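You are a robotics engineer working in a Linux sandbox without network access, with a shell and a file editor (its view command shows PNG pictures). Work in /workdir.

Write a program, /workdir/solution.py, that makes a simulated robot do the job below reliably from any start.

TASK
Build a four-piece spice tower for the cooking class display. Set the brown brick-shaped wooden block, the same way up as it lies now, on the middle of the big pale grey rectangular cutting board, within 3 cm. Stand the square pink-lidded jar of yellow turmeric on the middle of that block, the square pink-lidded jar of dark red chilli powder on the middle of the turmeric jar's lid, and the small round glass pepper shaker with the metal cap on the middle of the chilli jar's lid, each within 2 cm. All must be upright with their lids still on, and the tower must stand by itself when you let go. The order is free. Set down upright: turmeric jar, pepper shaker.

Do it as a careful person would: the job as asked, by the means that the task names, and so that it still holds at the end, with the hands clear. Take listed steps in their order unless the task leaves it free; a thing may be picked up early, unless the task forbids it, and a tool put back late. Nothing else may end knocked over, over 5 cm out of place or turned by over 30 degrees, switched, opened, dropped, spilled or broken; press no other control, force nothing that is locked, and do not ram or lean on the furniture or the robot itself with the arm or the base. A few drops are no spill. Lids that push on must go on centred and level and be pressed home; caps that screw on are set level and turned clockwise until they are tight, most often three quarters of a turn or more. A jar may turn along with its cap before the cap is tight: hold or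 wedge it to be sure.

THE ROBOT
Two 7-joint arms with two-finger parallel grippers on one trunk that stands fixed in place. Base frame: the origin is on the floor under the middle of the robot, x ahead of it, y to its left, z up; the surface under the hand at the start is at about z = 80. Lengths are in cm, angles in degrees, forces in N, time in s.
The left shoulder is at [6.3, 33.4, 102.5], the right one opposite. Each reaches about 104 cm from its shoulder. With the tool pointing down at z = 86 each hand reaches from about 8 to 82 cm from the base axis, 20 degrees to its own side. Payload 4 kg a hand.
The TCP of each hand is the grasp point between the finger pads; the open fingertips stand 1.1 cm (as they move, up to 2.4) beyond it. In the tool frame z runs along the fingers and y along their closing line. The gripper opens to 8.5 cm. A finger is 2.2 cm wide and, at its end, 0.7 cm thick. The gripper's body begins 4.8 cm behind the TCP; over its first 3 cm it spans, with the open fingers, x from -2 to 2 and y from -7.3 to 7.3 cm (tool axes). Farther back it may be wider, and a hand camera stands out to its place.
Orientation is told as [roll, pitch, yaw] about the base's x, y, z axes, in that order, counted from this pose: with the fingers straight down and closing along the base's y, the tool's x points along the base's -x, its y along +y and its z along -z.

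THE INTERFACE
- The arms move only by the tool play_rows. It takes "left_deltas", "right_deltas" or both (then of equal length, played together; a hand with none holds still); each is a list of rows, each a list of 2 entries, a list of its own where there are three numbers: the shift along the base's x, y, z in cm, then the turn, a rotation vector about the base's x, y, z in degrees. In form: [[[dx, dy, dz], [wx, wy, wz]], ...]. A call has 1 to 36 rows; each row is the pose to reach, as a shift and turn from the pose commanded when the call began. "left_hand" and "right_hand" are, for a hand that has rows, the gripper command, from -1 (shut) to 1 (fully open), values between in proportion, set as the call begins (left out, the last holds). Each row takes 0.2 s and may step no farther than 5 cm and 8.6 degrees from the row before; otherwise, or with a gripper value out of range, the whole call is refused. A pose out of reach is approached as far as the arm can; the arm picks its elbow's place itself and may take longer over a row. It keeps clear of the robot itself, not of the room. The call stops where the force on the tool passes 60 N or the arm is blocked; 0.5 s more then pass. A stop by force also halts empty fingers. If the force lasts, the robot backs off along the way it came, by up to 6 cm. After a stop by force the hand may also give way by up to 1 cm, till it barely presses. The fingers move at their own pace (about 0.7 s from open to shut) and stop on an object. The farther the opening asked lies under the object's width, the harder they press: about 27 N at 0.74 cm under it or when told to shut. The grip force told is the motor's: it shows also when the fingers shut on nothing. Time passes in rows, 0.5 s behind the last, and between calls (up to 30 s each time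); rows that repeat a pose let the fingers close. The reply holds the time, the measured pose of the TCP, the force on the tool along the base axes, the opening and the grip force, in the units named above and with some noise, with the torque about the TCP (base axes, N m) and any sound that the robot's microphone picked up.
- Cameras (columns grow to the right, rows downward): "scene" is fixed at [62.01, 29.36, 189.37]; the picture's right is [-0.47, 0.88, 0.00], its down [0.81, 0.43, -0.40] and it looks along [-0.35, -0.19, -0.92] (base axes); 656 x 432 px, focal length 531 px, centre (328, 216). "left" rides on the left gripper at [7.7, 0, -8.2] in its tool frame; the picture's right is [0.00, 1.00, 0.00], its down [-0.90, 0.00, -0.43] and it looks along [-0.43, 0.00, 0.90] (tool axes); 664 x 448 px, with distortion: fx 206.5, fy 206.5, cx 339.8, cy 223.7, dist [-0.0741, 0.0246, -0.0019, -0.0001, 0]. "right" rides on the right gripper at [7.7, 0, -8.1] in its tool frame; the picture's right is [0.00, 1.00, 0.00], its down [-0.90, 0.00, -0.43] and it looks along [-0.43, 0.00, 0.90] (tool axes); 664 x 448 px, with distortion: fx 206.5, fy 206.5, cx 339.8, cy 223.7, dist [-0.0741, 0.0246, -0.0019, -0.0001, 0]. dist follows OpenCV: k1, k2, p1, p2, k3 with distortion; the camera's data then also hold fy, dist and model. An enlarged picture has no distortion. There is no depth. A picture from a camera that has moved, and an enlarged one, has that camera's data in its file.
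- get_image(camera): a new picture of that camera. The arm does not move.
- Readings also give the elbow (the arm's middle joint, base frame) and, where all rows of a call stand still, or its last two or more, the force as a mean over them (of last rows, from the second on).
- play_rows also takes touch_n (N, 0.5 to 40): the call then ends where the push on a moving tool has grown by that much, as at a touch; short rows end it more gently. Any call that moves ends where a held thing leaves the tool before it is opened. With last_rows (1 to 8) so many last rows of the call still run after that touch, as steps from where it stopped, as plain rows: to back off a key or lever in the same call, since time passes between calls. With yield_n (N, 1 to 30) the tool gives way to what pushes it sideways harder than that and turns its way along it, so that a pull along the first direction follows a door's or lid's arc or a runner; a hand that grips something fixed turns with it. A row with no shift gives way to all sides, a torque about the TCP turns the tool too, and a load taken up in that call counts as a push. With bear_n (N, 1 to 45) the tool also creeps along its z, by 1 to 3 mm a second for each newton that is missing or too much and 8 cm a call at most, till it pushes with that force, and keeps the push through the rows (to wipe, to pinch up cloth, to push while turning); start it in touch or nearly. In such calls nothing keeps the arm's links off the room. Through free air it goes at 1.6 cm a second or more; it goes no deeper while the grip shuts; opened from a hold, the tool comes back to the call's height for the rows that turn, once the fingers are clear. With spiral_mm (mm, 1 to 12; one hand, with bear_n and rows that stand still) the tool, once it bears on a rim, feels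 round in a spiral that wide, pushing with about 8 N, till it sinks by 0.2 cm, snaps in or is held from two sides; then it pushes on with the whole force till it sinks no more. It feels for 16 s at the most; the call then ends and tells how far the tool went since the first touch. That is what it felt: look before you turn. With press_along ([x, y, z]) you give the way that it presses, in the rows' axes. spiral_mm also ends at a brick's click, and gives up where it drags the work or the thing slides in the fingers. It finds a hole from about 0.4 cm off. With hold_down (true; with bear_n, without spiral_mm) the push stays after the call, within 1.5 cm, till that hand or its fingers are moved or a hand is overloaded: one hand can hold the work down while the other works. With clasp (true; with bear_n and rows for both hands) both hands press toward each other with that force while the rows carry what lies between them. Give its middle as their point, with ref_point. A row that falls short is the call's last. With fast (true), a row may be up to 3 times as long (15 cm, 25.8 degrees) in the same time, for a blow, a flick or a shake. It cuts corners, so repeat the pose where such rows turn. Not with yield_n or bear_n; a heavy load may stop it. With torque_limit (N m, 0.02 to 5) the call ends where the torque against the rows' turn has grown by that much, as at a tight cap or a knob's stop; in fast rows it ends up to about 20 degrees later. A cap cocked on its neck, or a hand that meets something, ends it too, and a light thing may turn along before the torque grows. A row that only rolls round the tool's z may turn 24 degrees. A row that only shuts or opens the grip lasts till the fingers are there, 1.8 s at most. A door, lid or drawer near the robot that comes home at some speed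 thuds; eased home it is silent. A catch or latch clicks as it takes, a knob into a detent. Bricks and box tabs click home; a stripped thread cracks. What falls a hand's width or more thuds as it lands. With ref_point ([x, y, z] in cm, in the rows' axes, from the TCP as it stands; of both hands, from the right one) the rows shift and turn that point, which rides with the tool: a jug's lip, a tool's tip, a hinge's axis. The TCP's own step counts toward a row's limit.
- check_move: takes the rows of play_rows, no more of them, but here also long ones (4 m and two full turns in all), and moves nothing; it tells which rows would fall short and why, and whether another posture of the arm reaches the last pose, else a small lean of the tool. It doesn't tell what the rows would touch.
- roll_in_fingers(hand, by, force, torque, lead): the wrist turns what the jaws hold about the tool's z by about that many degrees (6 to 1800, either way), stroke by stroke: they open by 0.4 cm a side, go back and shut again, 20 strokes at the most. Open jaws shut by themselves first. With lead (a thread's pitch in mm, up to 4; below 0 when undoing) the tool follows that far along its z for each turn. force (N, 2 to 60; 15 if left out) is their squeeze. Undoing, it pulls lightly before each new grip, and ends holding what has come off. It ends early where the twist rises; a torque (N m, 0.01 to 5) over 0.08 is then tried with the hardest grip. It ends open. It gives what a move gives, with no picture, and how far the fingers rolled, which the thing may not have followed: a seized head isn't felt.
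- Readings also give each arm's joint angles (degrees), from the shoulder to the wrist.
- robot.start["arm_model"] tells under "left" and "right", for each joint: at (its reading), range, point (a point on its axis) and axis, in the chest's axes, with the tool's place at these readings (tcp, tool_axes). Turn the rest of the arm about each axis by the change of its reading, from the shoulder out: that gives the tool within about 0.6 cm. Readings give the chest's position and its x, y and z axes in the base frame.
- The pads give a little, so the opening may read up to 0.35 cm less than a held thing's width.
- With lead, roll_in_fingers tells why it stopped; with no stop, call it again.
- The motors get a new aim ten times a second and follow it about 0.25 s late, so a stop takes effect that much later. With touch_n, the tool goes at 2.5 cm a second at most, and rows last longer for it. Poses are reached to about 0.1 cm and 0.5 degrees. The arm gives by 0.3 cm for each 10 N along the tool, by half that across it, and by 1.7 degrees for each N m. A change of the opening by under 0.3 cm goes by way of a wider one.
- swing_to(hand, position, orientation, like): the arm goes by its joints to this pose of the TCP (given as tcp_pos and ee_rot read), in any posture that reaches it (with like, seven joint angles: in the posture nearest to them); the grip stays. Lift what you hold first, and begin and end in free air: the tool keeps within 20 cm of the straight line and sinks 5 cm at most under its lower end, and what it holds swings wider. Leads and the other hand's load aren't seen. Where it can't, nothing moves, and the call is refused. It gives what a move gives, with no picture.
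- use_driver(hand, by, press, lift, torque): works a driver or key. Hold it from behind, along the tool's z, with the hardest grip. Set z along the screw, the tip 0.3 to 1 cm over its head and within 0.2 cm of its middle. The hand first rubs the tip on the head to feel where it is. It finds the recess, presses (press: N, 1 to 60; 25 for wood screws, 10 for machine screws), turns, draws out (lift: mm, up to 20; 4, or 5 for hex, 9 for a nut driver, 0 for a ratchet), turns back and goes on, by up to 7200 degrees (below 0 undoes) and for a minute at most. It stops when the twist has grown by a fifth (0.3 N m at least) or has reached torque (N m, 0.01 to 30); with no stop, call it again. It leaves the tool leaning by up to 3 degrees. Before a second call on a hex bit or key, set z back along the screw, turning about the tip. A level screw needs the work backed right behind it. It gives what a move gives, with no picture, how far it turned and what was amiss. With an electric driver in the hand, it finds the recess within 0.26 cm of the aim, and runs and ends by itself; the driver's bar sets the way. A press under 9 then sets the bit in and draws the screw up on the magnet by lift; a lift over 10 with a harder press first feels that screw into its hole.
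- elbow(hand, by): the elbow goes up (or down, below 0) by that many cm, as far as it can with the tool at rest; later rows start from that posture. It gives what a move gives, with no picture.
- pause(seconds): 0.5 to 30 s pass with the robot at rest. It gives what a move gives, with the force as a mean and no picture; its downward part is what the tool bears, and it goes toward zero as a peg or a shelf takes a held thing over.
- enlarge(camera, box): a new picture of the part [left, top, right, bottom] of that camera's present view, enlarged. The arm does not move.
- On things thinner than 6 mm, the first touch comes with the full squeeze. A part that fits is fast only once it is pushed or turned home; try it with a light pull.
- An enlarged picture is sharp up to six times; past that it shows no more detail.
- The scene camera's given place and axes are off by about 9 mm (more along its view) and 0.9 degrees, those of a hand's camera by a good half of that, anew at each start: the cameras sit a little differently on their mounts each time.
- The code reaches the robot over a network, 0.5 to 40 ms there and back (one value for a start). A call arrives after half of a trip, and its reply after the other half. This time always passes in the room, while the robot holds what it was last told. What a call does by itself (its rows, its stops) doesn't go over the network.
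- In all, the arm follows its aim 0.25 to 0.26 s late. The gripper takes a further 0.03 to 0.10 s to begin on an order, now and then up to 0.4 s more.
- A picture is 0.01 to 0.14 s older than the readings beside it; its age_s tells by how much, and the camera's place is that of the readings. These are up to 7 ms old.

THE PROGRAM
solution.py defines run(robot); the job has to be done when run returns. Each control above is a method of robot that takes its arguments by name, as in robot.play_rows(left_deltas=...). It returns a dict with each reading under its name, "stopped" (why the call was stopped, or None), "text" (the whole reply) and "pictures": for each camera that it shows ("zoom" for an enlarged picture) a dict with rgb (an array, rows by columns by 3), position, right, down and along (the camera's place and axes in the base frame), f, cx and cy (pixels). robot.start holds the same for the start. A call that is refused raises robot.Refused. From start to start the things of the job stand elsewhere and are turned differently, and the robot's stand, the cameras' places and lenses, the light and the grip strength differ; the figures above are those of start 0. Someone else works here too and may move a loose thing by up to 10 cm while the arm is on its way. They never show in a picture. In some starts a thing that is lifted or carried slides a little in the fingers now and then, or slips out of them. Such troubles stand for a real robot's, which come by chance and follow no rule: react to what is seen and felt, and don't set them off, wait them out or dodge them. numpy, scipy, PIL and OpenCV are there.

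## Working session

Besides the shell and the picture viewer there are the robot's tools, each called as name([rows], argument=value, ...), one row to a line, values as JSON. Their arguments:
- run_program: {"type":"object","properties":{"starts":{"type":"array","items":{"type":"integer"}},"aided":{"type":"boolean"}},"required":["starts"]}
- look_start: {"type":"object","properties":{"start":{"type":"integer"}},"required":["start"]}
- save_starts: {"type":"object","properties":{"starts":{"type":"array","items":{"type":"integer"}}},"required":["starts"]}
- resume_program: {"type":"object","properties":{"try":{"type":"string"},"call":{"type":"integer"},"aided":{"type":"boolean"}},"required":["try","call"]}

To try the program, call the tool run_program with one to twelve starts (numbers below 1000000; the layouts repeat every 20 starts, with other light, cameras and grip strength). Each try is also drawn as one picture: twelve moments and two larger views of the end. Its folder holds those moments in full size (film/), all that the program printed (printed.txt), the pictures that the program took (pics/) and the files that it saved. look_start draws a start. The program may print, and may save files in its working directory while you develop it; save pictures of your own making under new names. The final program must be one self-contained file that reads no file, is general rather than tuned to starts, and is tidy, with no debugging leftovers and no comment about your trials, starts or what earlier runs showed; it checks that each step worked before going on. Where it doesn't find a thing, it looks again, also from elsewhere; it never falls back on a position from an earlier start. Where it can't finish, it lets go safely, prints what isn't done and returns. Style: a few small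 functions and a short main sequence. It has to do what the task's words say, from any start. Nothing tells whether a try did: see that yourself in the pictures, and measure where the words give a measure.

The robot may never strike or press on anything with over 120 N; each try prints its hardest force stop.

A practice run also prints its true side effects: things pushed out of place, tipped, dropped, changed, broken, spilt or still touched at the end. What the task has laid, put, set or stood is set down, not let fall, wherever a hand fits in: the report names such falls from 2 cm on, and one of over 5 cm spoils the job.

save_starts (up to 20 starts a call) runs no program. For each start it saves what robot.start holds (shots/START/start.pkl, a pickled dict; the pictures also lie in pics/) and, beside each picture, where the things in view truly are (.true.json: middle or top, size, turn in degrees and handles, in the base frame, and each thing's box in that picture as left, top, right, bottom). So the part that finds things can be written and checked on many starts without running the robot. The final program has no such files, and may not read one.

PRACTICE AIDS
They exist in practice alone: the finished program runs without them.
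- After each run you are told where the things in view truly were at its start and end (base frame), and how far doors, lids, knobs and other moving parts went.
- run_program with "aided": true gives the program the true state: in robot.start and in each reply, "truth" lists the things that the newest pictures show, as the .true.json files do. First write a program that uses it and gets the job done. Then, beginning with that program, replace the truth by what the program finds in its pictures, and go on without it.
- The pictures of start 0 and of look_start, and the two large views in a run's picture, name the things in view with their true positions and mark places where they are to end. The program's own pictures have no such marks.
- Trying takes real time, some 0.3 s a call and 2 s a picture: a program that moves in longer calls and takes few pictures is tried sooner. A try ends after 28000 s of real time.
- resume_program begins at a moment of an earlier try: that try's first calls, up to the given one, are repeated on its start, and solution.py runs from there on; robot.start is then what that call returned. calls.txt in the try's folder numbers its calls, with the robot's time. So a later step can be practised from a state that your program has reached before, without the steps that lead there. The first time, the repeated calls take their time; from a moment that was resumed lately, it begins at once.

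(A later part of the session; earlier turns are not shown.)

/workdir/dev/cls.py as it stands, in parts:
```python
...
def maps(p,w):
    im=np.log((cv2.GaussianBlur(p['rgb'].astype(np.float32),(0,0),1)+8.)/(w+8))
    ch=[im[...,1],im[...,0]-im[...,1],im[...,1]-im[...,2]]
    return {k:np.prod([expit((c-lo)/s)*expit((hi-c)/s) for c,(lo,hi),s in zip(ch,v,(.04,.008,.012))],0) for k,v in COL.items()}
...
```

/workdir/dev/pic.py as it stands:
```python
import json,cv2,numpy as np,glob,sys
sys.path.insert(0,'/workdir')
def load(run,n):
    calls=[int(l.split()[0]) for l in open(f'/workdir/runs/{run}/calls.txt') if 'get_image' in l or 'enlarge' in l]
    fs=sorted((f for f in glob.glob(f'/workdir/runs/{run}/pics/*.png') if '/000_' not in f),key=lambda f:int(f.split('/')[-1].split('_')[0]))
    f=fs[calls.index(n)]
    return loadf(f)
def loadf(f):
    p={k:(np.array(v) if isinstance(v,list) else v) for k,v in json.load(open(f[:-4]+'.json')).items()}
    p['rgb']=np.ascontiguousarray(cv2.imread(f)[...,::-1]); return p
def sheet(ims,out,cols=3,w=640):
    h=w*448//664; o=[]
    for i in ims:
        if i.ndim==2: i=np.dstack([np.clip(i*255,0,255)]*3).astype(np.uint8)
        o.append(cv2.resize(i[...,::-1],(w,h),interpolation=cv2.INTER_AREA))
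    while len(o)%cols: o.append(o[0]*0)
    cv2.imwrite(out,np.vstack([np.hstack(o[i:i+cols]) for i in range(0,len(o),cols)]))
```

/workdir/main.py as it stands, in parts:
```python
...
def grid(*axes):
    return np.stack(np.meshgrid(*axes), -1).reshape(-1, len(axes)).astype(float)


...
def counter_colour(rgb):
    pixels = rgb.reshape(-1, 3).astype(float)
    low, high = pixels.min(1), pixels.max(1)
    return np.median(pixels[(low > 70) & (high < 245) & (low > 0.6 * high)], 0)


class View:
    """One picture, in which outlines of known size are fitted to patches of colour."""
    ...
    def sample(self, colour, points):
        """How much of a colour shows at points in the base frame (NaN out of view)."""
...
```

View /tmp/s.png

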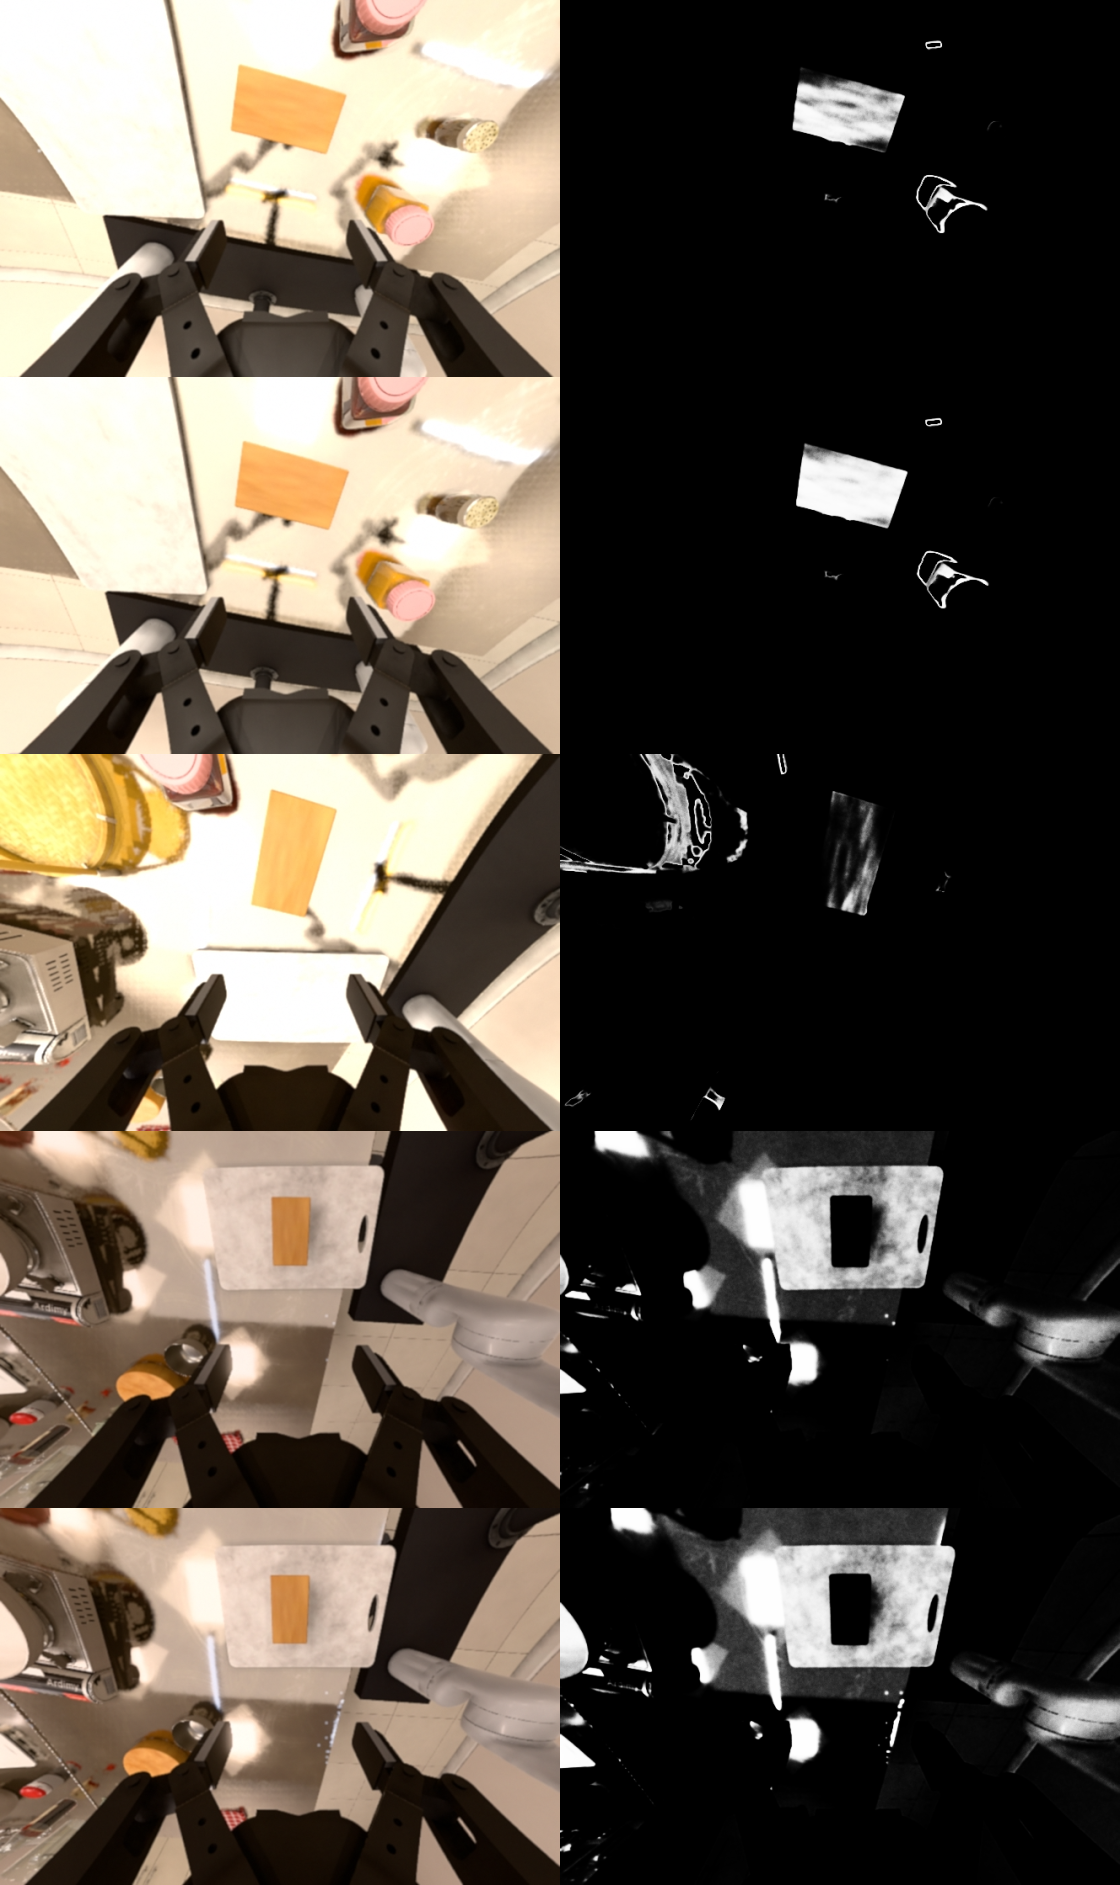

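```bash
cd /workdir && cat > /tmp/a.py <<'E'
import sys; sys.path.insert(0,'/workdir/dev'); sys.path.insert(0,'/workdir')
from pic import *; from main import *; import pickle
np.set_printoptions(suppress=True,precision=2,linewidth=200)
def px(v,pts):
    v.maps['r'],v.maps['g'],v.maps['b']=[v.picture['rgb'][...,i].astype(np.float32) for i in range(3)]
    return np.array([np.nanmedian(v.sample(c,pts)) for c in 'rgb'])
for run in ['009_start210','009_start203','009_start212']:
    R=pickle.load(open(f'runs/{run}/rec.pkl','rb'))
    print(run)
    k=0
    for r in R:
        if r['true'] is None or r['name'] not in('wooden block',): continue
        p=load(run,r['n']); v=View(p,r['white'],r['shift'])
        t=r['true']; pts=t[:3]+np.c_[grid(np.linspace(-2,2,5),np.linspace(-2,2,5)),np.zeros(25)]
        im=p['rgb'].astype(float)
        print(r['n'],r['kind'],r['pose'],'blk',px(v,pts),'mean',im.mean((0,1)),'lin',((im/255)**2.2).mean().round(3),'ctr',im[112:336,166:498].mean().round(),'hand',im[400:440,310:370].mean((0,1)),r['white'])
        k+=1
        if k>13: break
E
python /tmp/a.py; cat runs/009_start210/pics/$(ls runs/009_start210/pics | grep json | sed -n 8p)
```

```text
009_start210
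15 find [ 44.35   4.15 100.72 194.1 ] blk [254.99 184.63  99.95] mean [197.34 184.09 162.77] lin 0.602 ctr 178.0 hand [81.08 71.42 62.13] [212. 186. 156.]
32 find [ 44.15   4.51 101.02 194.1 ] blk [254.38 177.71  96.35] mean [194.07 178.33 155.78] lin 0.569 ctr 172.0 hand [77.42 68.19 59.27] [212. 186. 156.]
34 find [ 49.83  13.58 100.71 104.1 ] blk [254.82 198.22 109.67] mean [172.56 156.86 129.23] lin 0.484 ctr 211.0 hand [35.12 22.06  6.77] [212. 186. 156.]
51 find [ 43.68   4.42 101.04 194.  ] blk [254.61 191.36 104.89] mean [198.63 186.49 166.18] lin 0.617 ctr 180.0 hand [83.45 73.58 64.07] [212. 186. 156.]
68 find [ 44.     4.42 100.89 193.7 ] blk [254.8  193.17 105.6 ] mean [199.51 187.62 167.86] lin 0.624 ctr 182.0 hand [85.   75.   65.42] [212. 186. 156.]
85 find [ 44.01   4.49 100.68 193.7 ] blk [254.61 189.08 103.  ] mean [198.05 185.42 164.56] lin 0.61 ctr 180.0 hand [82.94 73.18 63.76] [212. 186. 156.]
102 find [ 43.92   4.23 100.89 193.8 ] blk [254.9  220.44 120.1 ] mean [206.11 196.83 181.82] lin 0.683 ctr 192.0 hand [96.52 85.24 74.39] [212. 186. 156.]
119 find [ 43.76   4.23 100.67 194.1 ] blk [254.85 192.39 105.26] mean [198.72 186.56 166.29] lin 0.618 ctr 180.0 hand [83.87 73.89 64.43] [212. 186. 156.]
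136 find [ 44.05   4.37 101.01 193.9 ] blk [254.89 190.2  103.94] mean [198.64 186.34 165.87] lin 0.616 ctr 180.0 hand [83.07 73.2  63.67] [212. 186. 156.]
153 find [ 43.86   4.27 100.81 193.7 ] blk [254.78 194.3  106.39] mean [199.49 187.61 167.8 ] lin 0.624 ctr 182.0 hand [84.59 74.51 64.99] [212. 186. 156.]
170 find [ 43.88   4.41 100.96 194.  ] blk [254.66 186.73 101.65] mean [197.16 184.06 162.8 ] lin 0.602 ctr 178.0 hand [81.88 72.21 62.91] [212. 186. 156.]
187 find [ 43.71   4.23 100.5  193.9 ] blk [254.63 188.74 103.  ] mean [197.55 184.81 163.67] lin 0.607 ctr 178.0 hand [81.27 71.4  62.12] [212. 186. 156.]
009_start203
15 find [ 22.17  -9.96 100.88 161.6 ] blk [225.   147.02  73.15] mean [155.14 134.19 117.55] lin 0.383 ctr 95.0 hand [23.96 12.78  3.88] [197. 170. 148.]
17 find [ 21.1  -11.54 100.94 162.1 ] blk [198.   129.38  63.72] mean [137.75 117.96 102.82] lin 0.296 ctr 80.0 hand [19.87  9.99  2.84] [197. 170. 148.]
19 find [ 30.56  -6.41 100.77  72.  ] blk [205.82 135.77  67.02] mean [124.92 101.77  82.54] lin 0.25 ctr 136.0 hand [24.45 13.4   4.24] [197. 170. 148.]
21 find [ 28.01 -12.87  92.48  89.7 ] blk [178.07 114.24  51.06] mean [106.76  85.31  68.35] lin 0.197 ctr 109.0 hand [21.86 11.44  3.05] [197. 170. 148.]
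25 hold [ 27.96 -13.03  88.36  89.6 ] blk [115.44  72.4   22.7 ] mean [108.46  84.14  62.26] lin 0.189 ctr 106.0 hand [25.2  12.25  2.54] [197. 170. 148.]
31 find [ 37.44  29.11 101.89 105.  ] blk [187.2  122.12  59.4 ] mean [116.95  96.38  80.34] lin 0.21 ctr 123.0 hand [19.55 10.22  2.98] [197. 170. 148.]
35 find [ 37.43  28.84 101.82 105.  ] blk [203.72 134.74  66.97] mean [128.2  106.24  88.65] lin 0.256 ctr 135.0 hand [22.51 12.2   3.51] [197. 170. 148.]
37 find [39.54 21.63 93.01 93.6 ] blk [172.21 111.02  49.  ] mean [125.74 104.64  87.79] lin 0.243 ctr 144.0 hand [21.13 10.9   2.92] [197. 170. 148.]
41 hold [39.74 21.51 88.4  93.3 ] blk [107.68  67.31  20.08] mean [140.22 116.2   96.17] lin 0.283 ctr 130.0 hand [22.36 10.55  1.62] [197. 170. 148.]
48 find [ 36.74  27.04 101.76 135.4 ] blk [212.28 139.67  69.08] mean [137.92 115.97  99.31] lin 0.292 ctr 141.0 hand [24.34 13.73  4.59] [197. 170. 148.]
52 find [ 36.66  27.09 101.78 135.2 ] blk [191.97 125.1   61.28] mean [124.9  104.33  89.07] lin 0.235 ctr 127.0 hand [21.1  11.45  3.68] [197. 170. 148.]
54 find [42.29 21.52 93.07 93.6 ] blk [171.31 110.21  49.  ] mean [126.71 105.51  88.44] lin 0.243 ctr 143.0 hand [21.22 10.99  3.02] [197. 170. 148.]
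58 hold [42.08 21.64 88.28 94.1 ] blk [103.05  62.85  18.01] mean [127.82 105.6   87.32] lin 0.228 ctr 115.0 hand [19.1   8.34  1.33] [197. 170. 148.]
65 find [ 36.88  28.95 102.01 104.9 ] blk [202.   132.91  65.2 ] mean [126.77 105.    87.62] lin 0.25 ctr 132.0 hand [22.16 11.9   3.45] [197. 170. 148.]
009_start212
15 find [ 19.38   5.14 101.06 169.8 ] blk [177.64 121.12  52.69] mean [128.56 115.02  94.58] lin 0.26 ctr 79.0 hand [30.97 23.65 11.36] [189. 171. 147.]
17 find [ 27.71  12.12 100.82  79.7 ] blk [188.99 129.51  57.7 ] mean [121.29 105.74  83.15] lin 0.24 ctr 137.0 hand [19.75 12.29  1.44] [189. 171. 147.]
20 find [26.94  4.57 91.96 91.  ] blk [165.85 112.47  42.11] mean [108.69  94.61  73.94] lin 0.216 ctr 114.0 hand [18.07 10.67  1.28] [189. 171. 147.]
24 hold [26.95  4.47 88.47 90.6 ] blk [100.85  67.11  19.82] mean [108.89  92.9   69.69] lin 0.205 ctr 99.0 hand [21.9  12.41  1.34] [189. 171. 147.]
31 find [ 34.94  41.41 101.82 119.9 ] blk [193.08 132.    60.02] mean [141.12 125.05 102.68] lin 0.308 ctr 148.0 hand [23.07 15.54  3.41] [189. 171. 147.]
182 find [ 32.44  22.22  96.71 153.2 ] blk [188.78 129.93  59.93] mean [132.91 115.78  94.07] lin 0.256 ctr 113.0 hand [26.61 17.53  6.23] [189. 171. 147.]
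{"position": [51.72, 5.98, 108.88], "right": [0.2428, -0.9701, -0.0032], "down": [-0.8766, -0.2209, 0.4274], "along": [-0.4153, -0.101, -0.9041], "f": 206.5, "cx": 339.8, "cy": 223.7, "fy": 206.5, "dist": [-0.0741, 0.0246, -0.0019, -0.0001, 0], "model": "radial", "age_s": 0.029}
```

```bash
cd /workdir && ls shots | tr '\n' ' '; ls shots/$(ls shots | head -1) shots/$(ls shots | head -1)/pics; ls dev; nproc; free -g | head -2; du -sh runs
```

```text
0 1 10 11 12 13 14 15 16 17 18 19 2 3 4 5 6 7 8 9 shots/0:
pics
start.pkl

shots/0/pics:
000_left.json
000_left.png
000_left.true.json
000_right.json
000_right.png
000_right.true.json
000_scene.json
000_scene.png
000_scene.true.json
a.png
arm.py
b.png
build.sh
cls.py
ev1.py
ev2.py
ev3.py
ev4.py
ev5.py
hook.py
m_left0.png
m_left1.png
m_left2.png
m_left3.png
m_right0.png
m_right1.png
m_right2.png
m_right3.png
m_scene0.png
m_scene1.png
m_scene2.png
m_scene3.png
mont.py
pic.py
showdata.py
stats.py
sum.py
tab.py
vis.py
2
               total        used        free      shared  buff/cache   available
Mem:               3           0           3           0           0           3
962M	runs
```

save_starts(starts=[300,301,302,303,304,305,306,307,308,309,310,311,312,313,314,315,316,317,318,319])

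```text
shots/300: start.pkl, pics/000_scene.true.json, pics/000_right.true.json, pics/000_left.true.json
shots/301: start.pkl, pics/000_scene.true.json, pics/000_right.true.json, pics/000_left.true.json
shots/302: start.pkl, pics/000_scene.true.json, pics/000_right.true.json, pics/000_left.true.json
shots/303: start.pkl, pics/000_scene.true.json, pics/000_right.true.json, pics/000_left.true.json
shots/304: start.pkl, pics/000_scene.true.json, pics/000_right.true.json, pics/000_left.true.json
shots/305: start.pkl, pics/000_scene.true.json, pics/000_right.true.json, pics/000_left.true.json
shots/306: start.pkl, pics/000_scene.true.json, pics/000_right.true.json, pics/000_left.true.json
shots/307: start.pkl, pics/000_scene.true.json, pics/000_right.true.json, pics/000_left.true.json
shots/308: start.pkl, pics/000_scene.true.json, pics/000_right.true.json, pics/000_left.true.json
shots/309: start.pkl, pics/000_scene.true.json, pics/000_right.true.json, pics/000_left.true.json
shots/310: start.pkl, pics/000_scene.true.json, pics/000_right.true.json, pics/000_left.true.json
shots/311: start.pkl, pics/000_scene.true.json, pics/000_right.true.json, pics/000_left.true.json
shots/312: start.pkl, pics/000_scene.true.json, pics/000_right.true.json, pics/000_left.true.json
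shots/313: start.pkl, pics/000_scene.true.json, pics/000_right.true.json, pics/000_left.true.json
shots/314: start.pkl, pics/000_scene.true.json, pics/000_right.true.json, pics/000_left.true.json
shots/315: start.pkl, pics/000_scene.true.json, pics/000_right.true.json, pics/000_left.true.json
shots/316: start.pkl, pics/000_scene.true.json, pics/000_right.true.json, pics/000_left.true.json
shots/317: start.pkl, pics/000_scene.true.json, pics/000_right.true.json, pics/000_left.true.json
shots/318: start.pkl, pics/000_scene.true.json, pics/000_right.true.json, pics/000_left.true.json
shots/319: start.pkl, pics/000_scene.true.json, pics/000_right.true.json, pics/000_left.true.json
```

```bash
cd /workdir && cat > /tmp/a.py <<'E'
import sys; sys.path.insert(0,'/workdir/dev'); sys.path.insert(0,'/workdir')
from pic import *
ims=[]
for s in range(300,320):
    ims.append(loadf(f'shots/{s}/pics/000_scene.png')['rgb'])
sheet(ims,'/tmp/s.png',cols=4,w=400)
E
python /tmp/a.py
```

```text
(no output)
```

View /tmp/s.png

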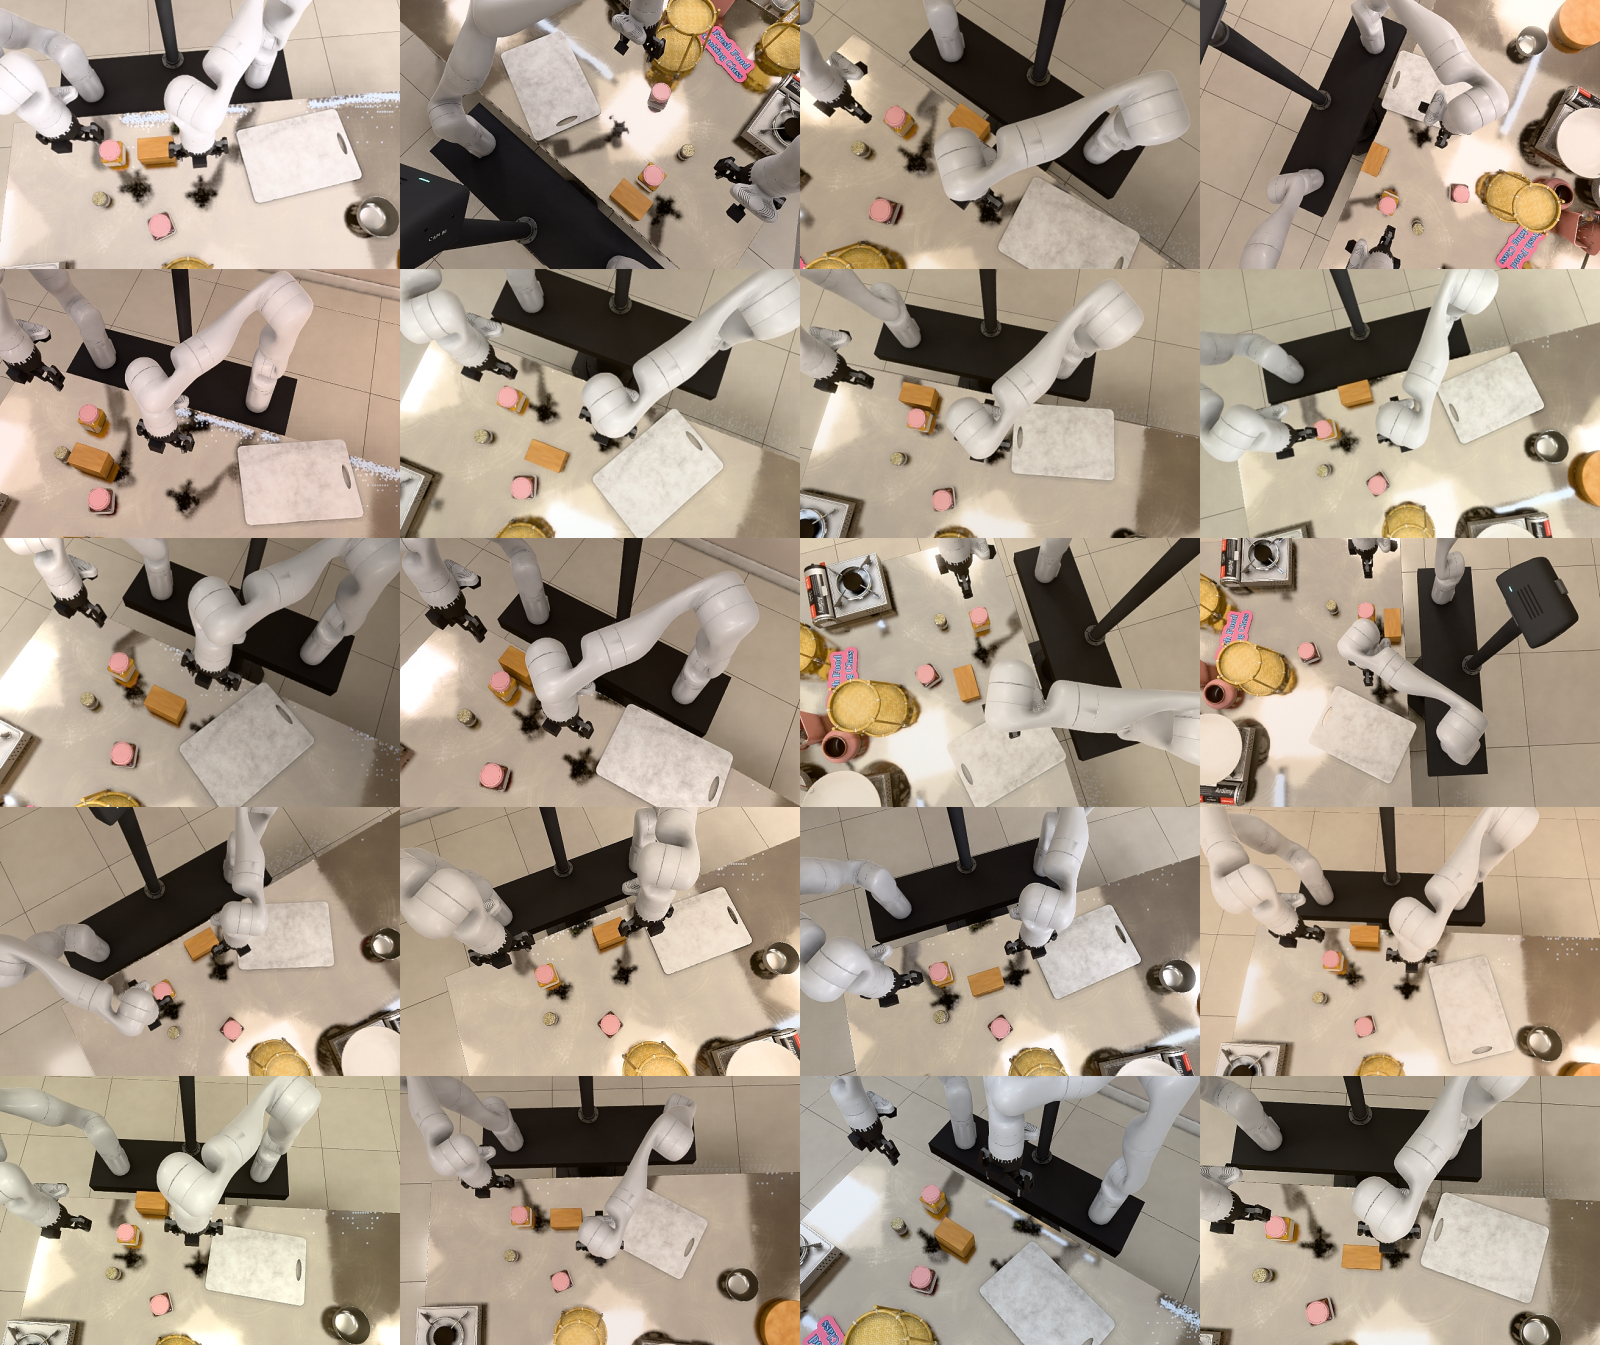

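```bash
cd /workdir && cat > /tmp/a.py <<'E'
import sys; sys.path.insert(0,'/workdir/dev'); sys.path.insert(0,'/workdir')
from pic import *
ims=[loadf('runs/009_start210/pics/000_left.png')['rgb'],loadf('runs/009_start210/pics/000_right.png')['rgb']]
for n in (6,8,10,12,15,21,23,25,27,29):
    p=load('009_start210',n); ims.append(p['rgb']); print(n,p['position'],p['rgb'].mean(),np.median(p['rgb']))
sheet(ims,'/tmp/s.png',cols=3,w=480)
E
python /tmp/a.py
```

```text
6 [ 48.83  23.93 125.03] 180.299892650961 212.0
8 [ 48.97 -24.06 124.85] 163.4446031895439 187.0
10 [ 59.04  24.12 124.86] 174.2524282397447 200.0
12 [ 59.27 -24.09 124.84] 165.72942887621917 189.0
15 [ 51.72   5.98 108.88] 181.4021386886833 218.0
21 [ 44.71  34.18 125.13] 168.97779959122204 211.0
23 [ 49.01  23.85 124.84] 190.50935102015202 233.0
25 [ 49.22 -23.82 124.8 ] 155.70422538367757 178.0
27 [ 58.8   24.   124.65] 188.8592113991681 229.0
29 [ 58.96 -24.1  124.89] 160.93287883677567 183.0
```

View /tmp/s.png

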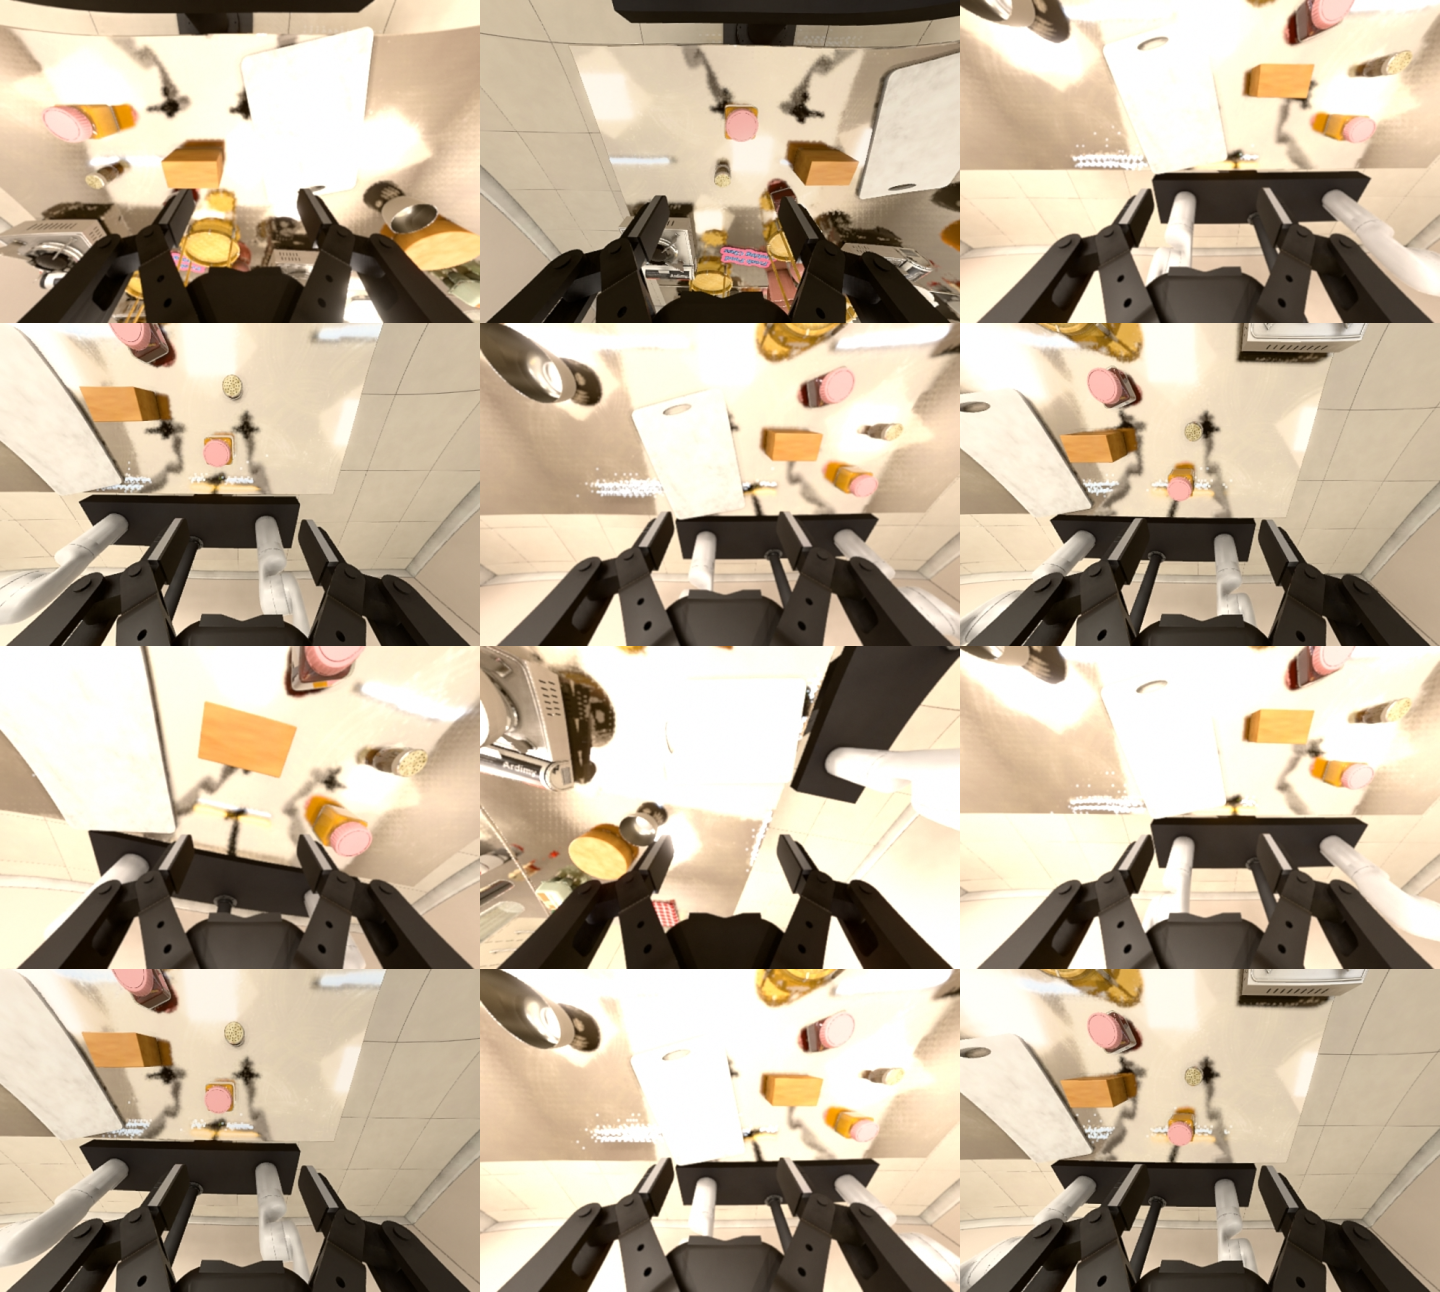

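save_starts(starts=[320,321,322,323,324,325,326,327,328,329,330,331,332,333,334,335,336,337,338,339])

```text
shots/320: start.pkl, pics/000_scene.true.json, pics/000_right.true.json, pics/000_left.true.json
shots/321: start.pkl, pics/000_scene.true.json, pics/000_right.true.json, pics/000_left.true.json
shots/322: start.pkl, pics/000_scene.true.json, pics/000_right.true.json, pics/000_left.true.json
shots/323: start.pkl, pics/000_scene.true.json, pics/000_right.true.json, pics/000_left.true.json
shots/324: start.pkl, pics/000_scene.true.json, pics/000_right.true.json, pics/000_left.true.json
shots/325: start.pkl, pics/000_scene.true.json, pics/000_right.true.json, pics/000_left.true.json
shots/326: start.pkl, pics/000_scene.true.json, pics/000_right.true.json, pics/000_left.true.json
shots/327: start.pkl, pics/000_scene.true.json, pics/000_right.true.json, pics/000_left.true.json
shots/328: start.pkl, pics/000_scene.true.json, pics/000_right.true.json, pics/000_left.true.json
shots/329: start.pkl, pics/000_scene.true.json, pics/000_right.true.json, pics/000_left.true.json
shots/330: start.pkl, pics/000_scene.true.json, pics/000_right.true.json, pics/000_left.true.json
shots/331: start.pkl, pics/000_scene.true.json, pics/000_right.true.json, pics/000_left.true.json
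shots/332: start.pkl, pics/000_scene.true.json, pics/000_right.true.json, pics/000_left.true.json
shots/333: start.pkl, pics/000_scene.true.json, pics/000_right.true.json, pics/000_left.true.json
shots/334: start.pkl, pics/000_scene.true.json, pics/000_right.true.json, pics/000_left.true.json
shots/335: start.pkl, pics/000_scene.true.json, pics/000_right.true.json, pics/000_left.true.json
shots/336: start.pkl, pics/000_scene.true.json, pics/000_right.true.json, pics/000_left.true.json
shots/337: start.pkl, pics/000_scene.true.json, pics/000_right.true.json, pics/000_left.true.json
shots/338: start.pkl, pics/000_scene.true.json, pics/000_right.true.json, pics/000_left.true.json
shots/339: start.pkl, pics/000_scene.true.json, pics/000_right.true.json, pics/000_left.true.json
```

save_starts(starts=[340,341,342,343,344,345,346,347,348,349,350,351,352,353,354,355,356,357,358,359])

```text
shots/340: start.pkl, pics/000_scene.true.json, pics/000_right.true.json, pics/000_left.true.json
shots/341: start.pkl, pics/000_scene.true.json, pics/000_right.true.json, pics/000_left.true.json
shots/342: start.pkl, pics/000_scene.true.json, pics/000_right.true.json, pics/000_left.true.json
shots/343: start.pkl, pics/000_scene.true.json, pics/000_right.true.json, pics/000_left.true.json
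shots/344: start.pkl, pics/000_scene.true.json, pics/000_right.true.json, pics/000_left.true.json
shots/345: start.pkl, pics/000_scene.true.json, pics/000_right.true.json, pics/000_left.true.json
shots/346: start.pkl, pics/000_scene.true.json, pics/000_right.true.json, pics/000_left.true.json
shots/347: start.pkl, pics/000_scene.true.json, pics/000_right.true.json, pics/000_left.true.json
shots/348: start.pkl, pics/000_scene.true.json, pics/000_right.true.json, pics/000_left.true.json
shots/349: start.pkl, pics/000_scene.true.json, pics/000_right.true.json, pics/000_left.true.json
shots/350: start.pkl, pics/000_scene.true.json, pics/000_right.true.json, pics/000_left.true.json
shots/351: start.pkl, pics/000_scene.true.json, pics/000_right.true.json, pics/000_left.true.json
shots/352: start.pkl, pics/000_scene.true.json, pics/000_right.true.json, pics/000_left.true.json
shots/353: start.pkl, pics/000_scene.true.json, pics/000_right.true.json, pics/000_left.true.json
shots/354: start.pkl, pics/000_scene.true.json, pics/000_right.true.json, pics/000_left.true.json
shots/355: start.pkl, pics/000_scene.true.json, pics/000_right.true.json, pics/000_left.true.json
shots/356: start.pkl, pics/000_scene.true.json, pics/000_right.true.json, pics/000_left.true.json
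shots/357: start.pkl, pics/000_scene.true.json, pics/000_right.true.json, pics/000_left.true.json
shots/358: start.pkl, pics/000_scene.true.json, pics/000_right.true.json, pics/000_left.true.json
shots/359: start.pkl, pics/000_scene.true.json, pics/000_right.true.json, pics/000_left.true.json
```

save_starts(starts=[360,361,362,363,364,365,366,367,368,369,370,371,372,373,374,375,376,377,378,379])

```text
shots/360: start.pkl, pics/000_scene.true.json, pics/000_right.true.json, pics/000_left.true.json
shots/361: start.pkl, pics/000_scene.true.json, pics/000_right.true.json, pics/000_left.true.json
shots/362: start.pkl, pics/000_scene.true.json, pics/000_right.true.json, pics/000_left.true.json
shots/363: start.pkl, pics/000_scene.true.json, pics/000_right.true.json, pics/000_left.true.json
shots/364: start.pkl, pics/000_scene.true.json, pics/000_right.true.json, pics/000_left.true.json
shots/365: start.pkl, pics/000_scene.true.json, pics/000_right.true.json, pics/000_left.true.json
shots/366: start.pkl, pics/000_scene.true.json, pics/000_right.true.json, pics/000_left.true.json
shots/367: start.pkl, pics/000_scene.true.json, pics/000_right.true.json, pics/000_left.true.json
shots/368: start.pkl, pics/000_scene.true.json, pics/000_right.true.json, pics/000_left.true.json
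shots/369: start.pkl, pics/000_scene.true.json, pics/000_right.true.json, pics/000_left.true.json
shots/370: start.pkl, pics/000_scene.true.json, pics/000_right.true.json, pics/000_left.true.json
shots/371: start.pkl, pics/000_scene.true.json, pics/000_right.true.json, pics/000_left.true.json
shots/372: start.pkl, pics/000_scene.true.json, pics/000_right.true.json, pics/000_left.true.json
shots/373: start.pkl, pics/000_scene.true.json, pics/000_right.true.json, pics/000_left.true.json
shots/374: start.pkl, pics/000_scene.true.json, pics/000_right.true.json, pics/000_left.true.json
shots/375: start.pkl, pics/000_scene.true.json, pics/000_right.true.json, pics/000_left.true.json
shots/376: start.pkl, pics/000_scene.true.json, pics/000_right.true.json, pics/000_left.true.json
shots/377: start.pkl, pics/000_scene.true.json, pics/000_right.true.json, pics/000_left.true.json
shots/378: start.pkl, pics/000_scene.true.json, pics/000_right.true.json, pics/000_left.true.json
shots/379: start.pkl, pics/000_scene.true.json, pics/000_right.true.json, pics/000_left.true.json
```

save_starts(starts=[380,381,382,383,384,385,386,387,388,389,390,391,392,393,394,395,396,397,398,399])

```text
shots/380: start.pkl, pics/000_scene.true.json, pics/000_right.true.json, pics/000_left.true.json
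shots/381: start.pkl, pics/000_scene.true.json, pics/000_right.true.json, pics/000_left.true.json
shots/382: start.pkl, pics/000_scene.true.json, pics/000_right.true.json, pics/000_left.true.json
shots/383: start.pkl, pics/000_scene.true.json, pics/000_right.true.json, pics/000_left.true.json
shots/384: start.pkl, pics/000_scene.true.json, pics/000_right.true.json, pics/000_left.true.json
shots/385: start.pkl, pics/000_scene.true.json, pics/000_right.true.json, pics/000_left.true.json
shots/386: start.pkl, pics/000_scene.true.json, pics/000_right.true.json, pics/000_left.true.json
shots/387: start.pkl, pics/000_scene.true.json, pics/000_right.true.json, pics/000_left.true.json
shots/388: start.pkl, pics/000_scene.true.json, pics/000_right.true.json, pics/000_left.true.json
shots/389: start.pkl, pics/000_scene.true.json, pics/000_right.true.json, pics/000_left.true.json
shots/390: start.pkl, pics/000_scene.true.json, pics/000_right.true.json, pics/000_left.true.json
shots/391: start.pkl, pics/000_scene.true.json, pics/000_right.true.json, pics/000_left.true.json
shots/392: start.pkl, pics/000_scene.true.json, pics/000_right.true.json, pics/000_left.true.json
shots/393: start.pkl, pics/000_scene.true.json, pics/000_right.true.json, pics/000_left.true.json
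shots/394: start.pkl, pics/000_scene.true.json, pics/000_right.true.json, pics/000_left.true.json
shots/395: start.pkl, pics/000_scene.true.json, pics/000_right.true.json, pics/000_left.true.json
shots/396: start.pkl, pics/000_scene.true.json, pics/000_right.true.json, pics/000_left.true.json
shots/397: start.pkl, pics/000_scene.true.json, pics/000_right.true.json, pics/000_left.true.json
shots/398: start.pkl, pics/000_scene.true.json, pics/000_right.true.json, pics/000_left.true.json
shots/399: start.pkl, pics/000_scene.true.json, pics/000_right.true.json, pics/000_left.true.json
```

```bash
cd /workdir && cat > /tmp/a.py <<'E'
import sys,glob; sys.path.insert(0,'/workdir/dev'); sys.path.insert(0,'/workdir')
from pic import *; from main import *
np.set_printoptions(suppress=True,precision=2,linewidth=200)
rows=[]
for d in glob.glob('shots/*')+['runs/009_start210']:
    s=int(d.split('/')[1].split('start')[-1])
    for c in ('left','right','scene'):
        im=loadf(f'{d}/pics/000_{c}.png')['rgb']
        top=im[:230].reshape(-1,3)
        w=counter_colour(im)
        g=cv2.cvtColor(im,cv2.COLOR_RGB2GRAY).astype(np.float32)
        noise=np.median(abs(g-cv2.medianBlur(g,3))[:230])
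        rows.append((s,c,np.median(top[:,1]),(top[:,0]>250).mean(),np.log(w[0]/w[1]),np.log(w[1]/w[2]),np.abs(cv2.Laplacian(g,cv2.CV_32F))[:230].mean()))
for c in ('left','right','scene'):
    r=[x for x in rows if x[1]==c]
    print(c)
    for k,nm in ((2,'G'),(3,'clip'),(4,'rg'),(5,'gb'),(6,'lap')):
        r.sort(key=lambda x:x[k])
        print(' ',nm,'med %.2f'%r[len(r)//2][k],'lo',[(x[0],round(float(x[k]),2)) for x in r[:4]],'hi',[(x[0],round(float(x[k]),2)) for x in r[-7:]])
E
python /tmp/a.py
```

```text
left
  G med 168.00 lo [(1, 124.0), (377, 128.0), (8, 129.0), (353, 129.0)] hi [(329, 205.0), (315, 206.0), (379, 207.0), (386, 207.0), (364, 212.0), (307, 218.0), (210, 242.0)]
  clip med 0.04 lo [(1, 0.0), (8, 0.0), (353, 0.0), (391, 0.0)] hi [(397, 0.18), (323, 0.18), (5, 0.2), (329, 0.23), (315, 0.26), (379, 0.28), (210, 0.6)]
  rg med 0.07 lo [(394, -0.01), (367, -0.01), (328, 0.02), (345, 0.02)] hi [(387, 0.13), (368, 0.13), (210, 0.14), (396, 0.14), (350, 0.14), (381, 0.14), (315, 0.15)]
  gb med 0.12 lo [(394, 0.04), (367, 0.04), (380, 0.05), (318, 0.06)] hi [(329, 0.17), (8, 0.18), (335, 0.18), (210, 0.18), (315, 0.2), (397, 0.2), (320, 0.2)]
  lap med 4.63 lo [(1, 3.12), (371, 3.2), (325, 3.36), (8, 3.4)] hi [(381, 5.91), (11, 5.99), (349, 6.0), (336, 6.0), (394, 6.02), (308, 6.36), (397, 6.64)]
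right
  G med 173.00 lo [(14, 126.0), (398, 132.0), (337, 139.0), (369, 142.0)] hi [(394, 205.0), (317, 207.0), (315, 208.0), (310, 218.0), (322, 218.0), (372, 223.0), (376, 225.0)]
  clip med 0.03 lo [(14, 0.0), (398, 0.0), (337, 0.0), (369, 0.0)] hi [(322, 0.14), (305, 0.15), (302, 0.15), (303, 0.21), (310, 0.24), (376, 0.3), (372, 0.44)]
  rg med 0.07 lo [(379, -0.02), (367, -0.01), (386, -0.01), (332, 0.01)] hi [(399, 0.12), (341, 0.13), (320, 0.13), (309, 0.13), (3, 0.14), (302, 0.15), (338, 0.15)]
  gb med 0.13 lo [(301, 0.05), (379, 0.06), (396, 0.06), (5, 0.06)] hi [(341, 0.17), (3, 0.18), (302, 0.18), (320, 0.18), (7, 0.19), (14, 0.19), (15, 0.2)]
  lap med 4.39 lo [(16, 3.19), (398, 3.23), (358, 3.25), (343, 3.25)] hi [(383, 5.9), (354, 6.16), (349, 6.27), (395, 6.37), (388, 6.45), (338, 6.82), (394, 6.9)]
scene
  G med 155.00 lo [(385, 127.0), (15, 127.0), (8, 128.0), (358, 130.0)] hi [(321, 187.0), (376, 187.0), (386, 188.0), (327, 195.0), (300, 196.0), (322, 197.0), (356, 220.0)]
  clip med 0.00 lo [(385, 0.0), (358, 0.0), (392, 0.0), (337, 0.0)] hi [(341, 0.11), (366, 0.11), (326, 0.12), (333, 0.15), (322, 0.15), (365, 0.19), (356, 0.29)]
  rg med 0.07 lo [(9, -0.02), (373, -0.02), (357, 0.0), (343, 0.0)] hi [(341, 0.13), (374, 0.13), (304, 0.13), (387, 0.14), (8, 0.14), (383, 0.14), (393, 0.14)]
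  gb med 0.12 lo [(346, 0.04), (5, 0.05), (318, 0.06), (368, 0.06)] hi [(387, 0.17), (374, 0.17), (361, 0.18), (8, 0.18), (340, 0.18), (341, 0.19), (7, 0.23)]
  lap med 12.94 lo [(351, 6.68), (307, 6.69), (361, 7.04), (362, 7.18)] hi [(399, 23.13), (375, 23.35), (353, 23.53), (329, 23.76), (326, 24.31), (301, 25.48), (373, 26.89)]
```

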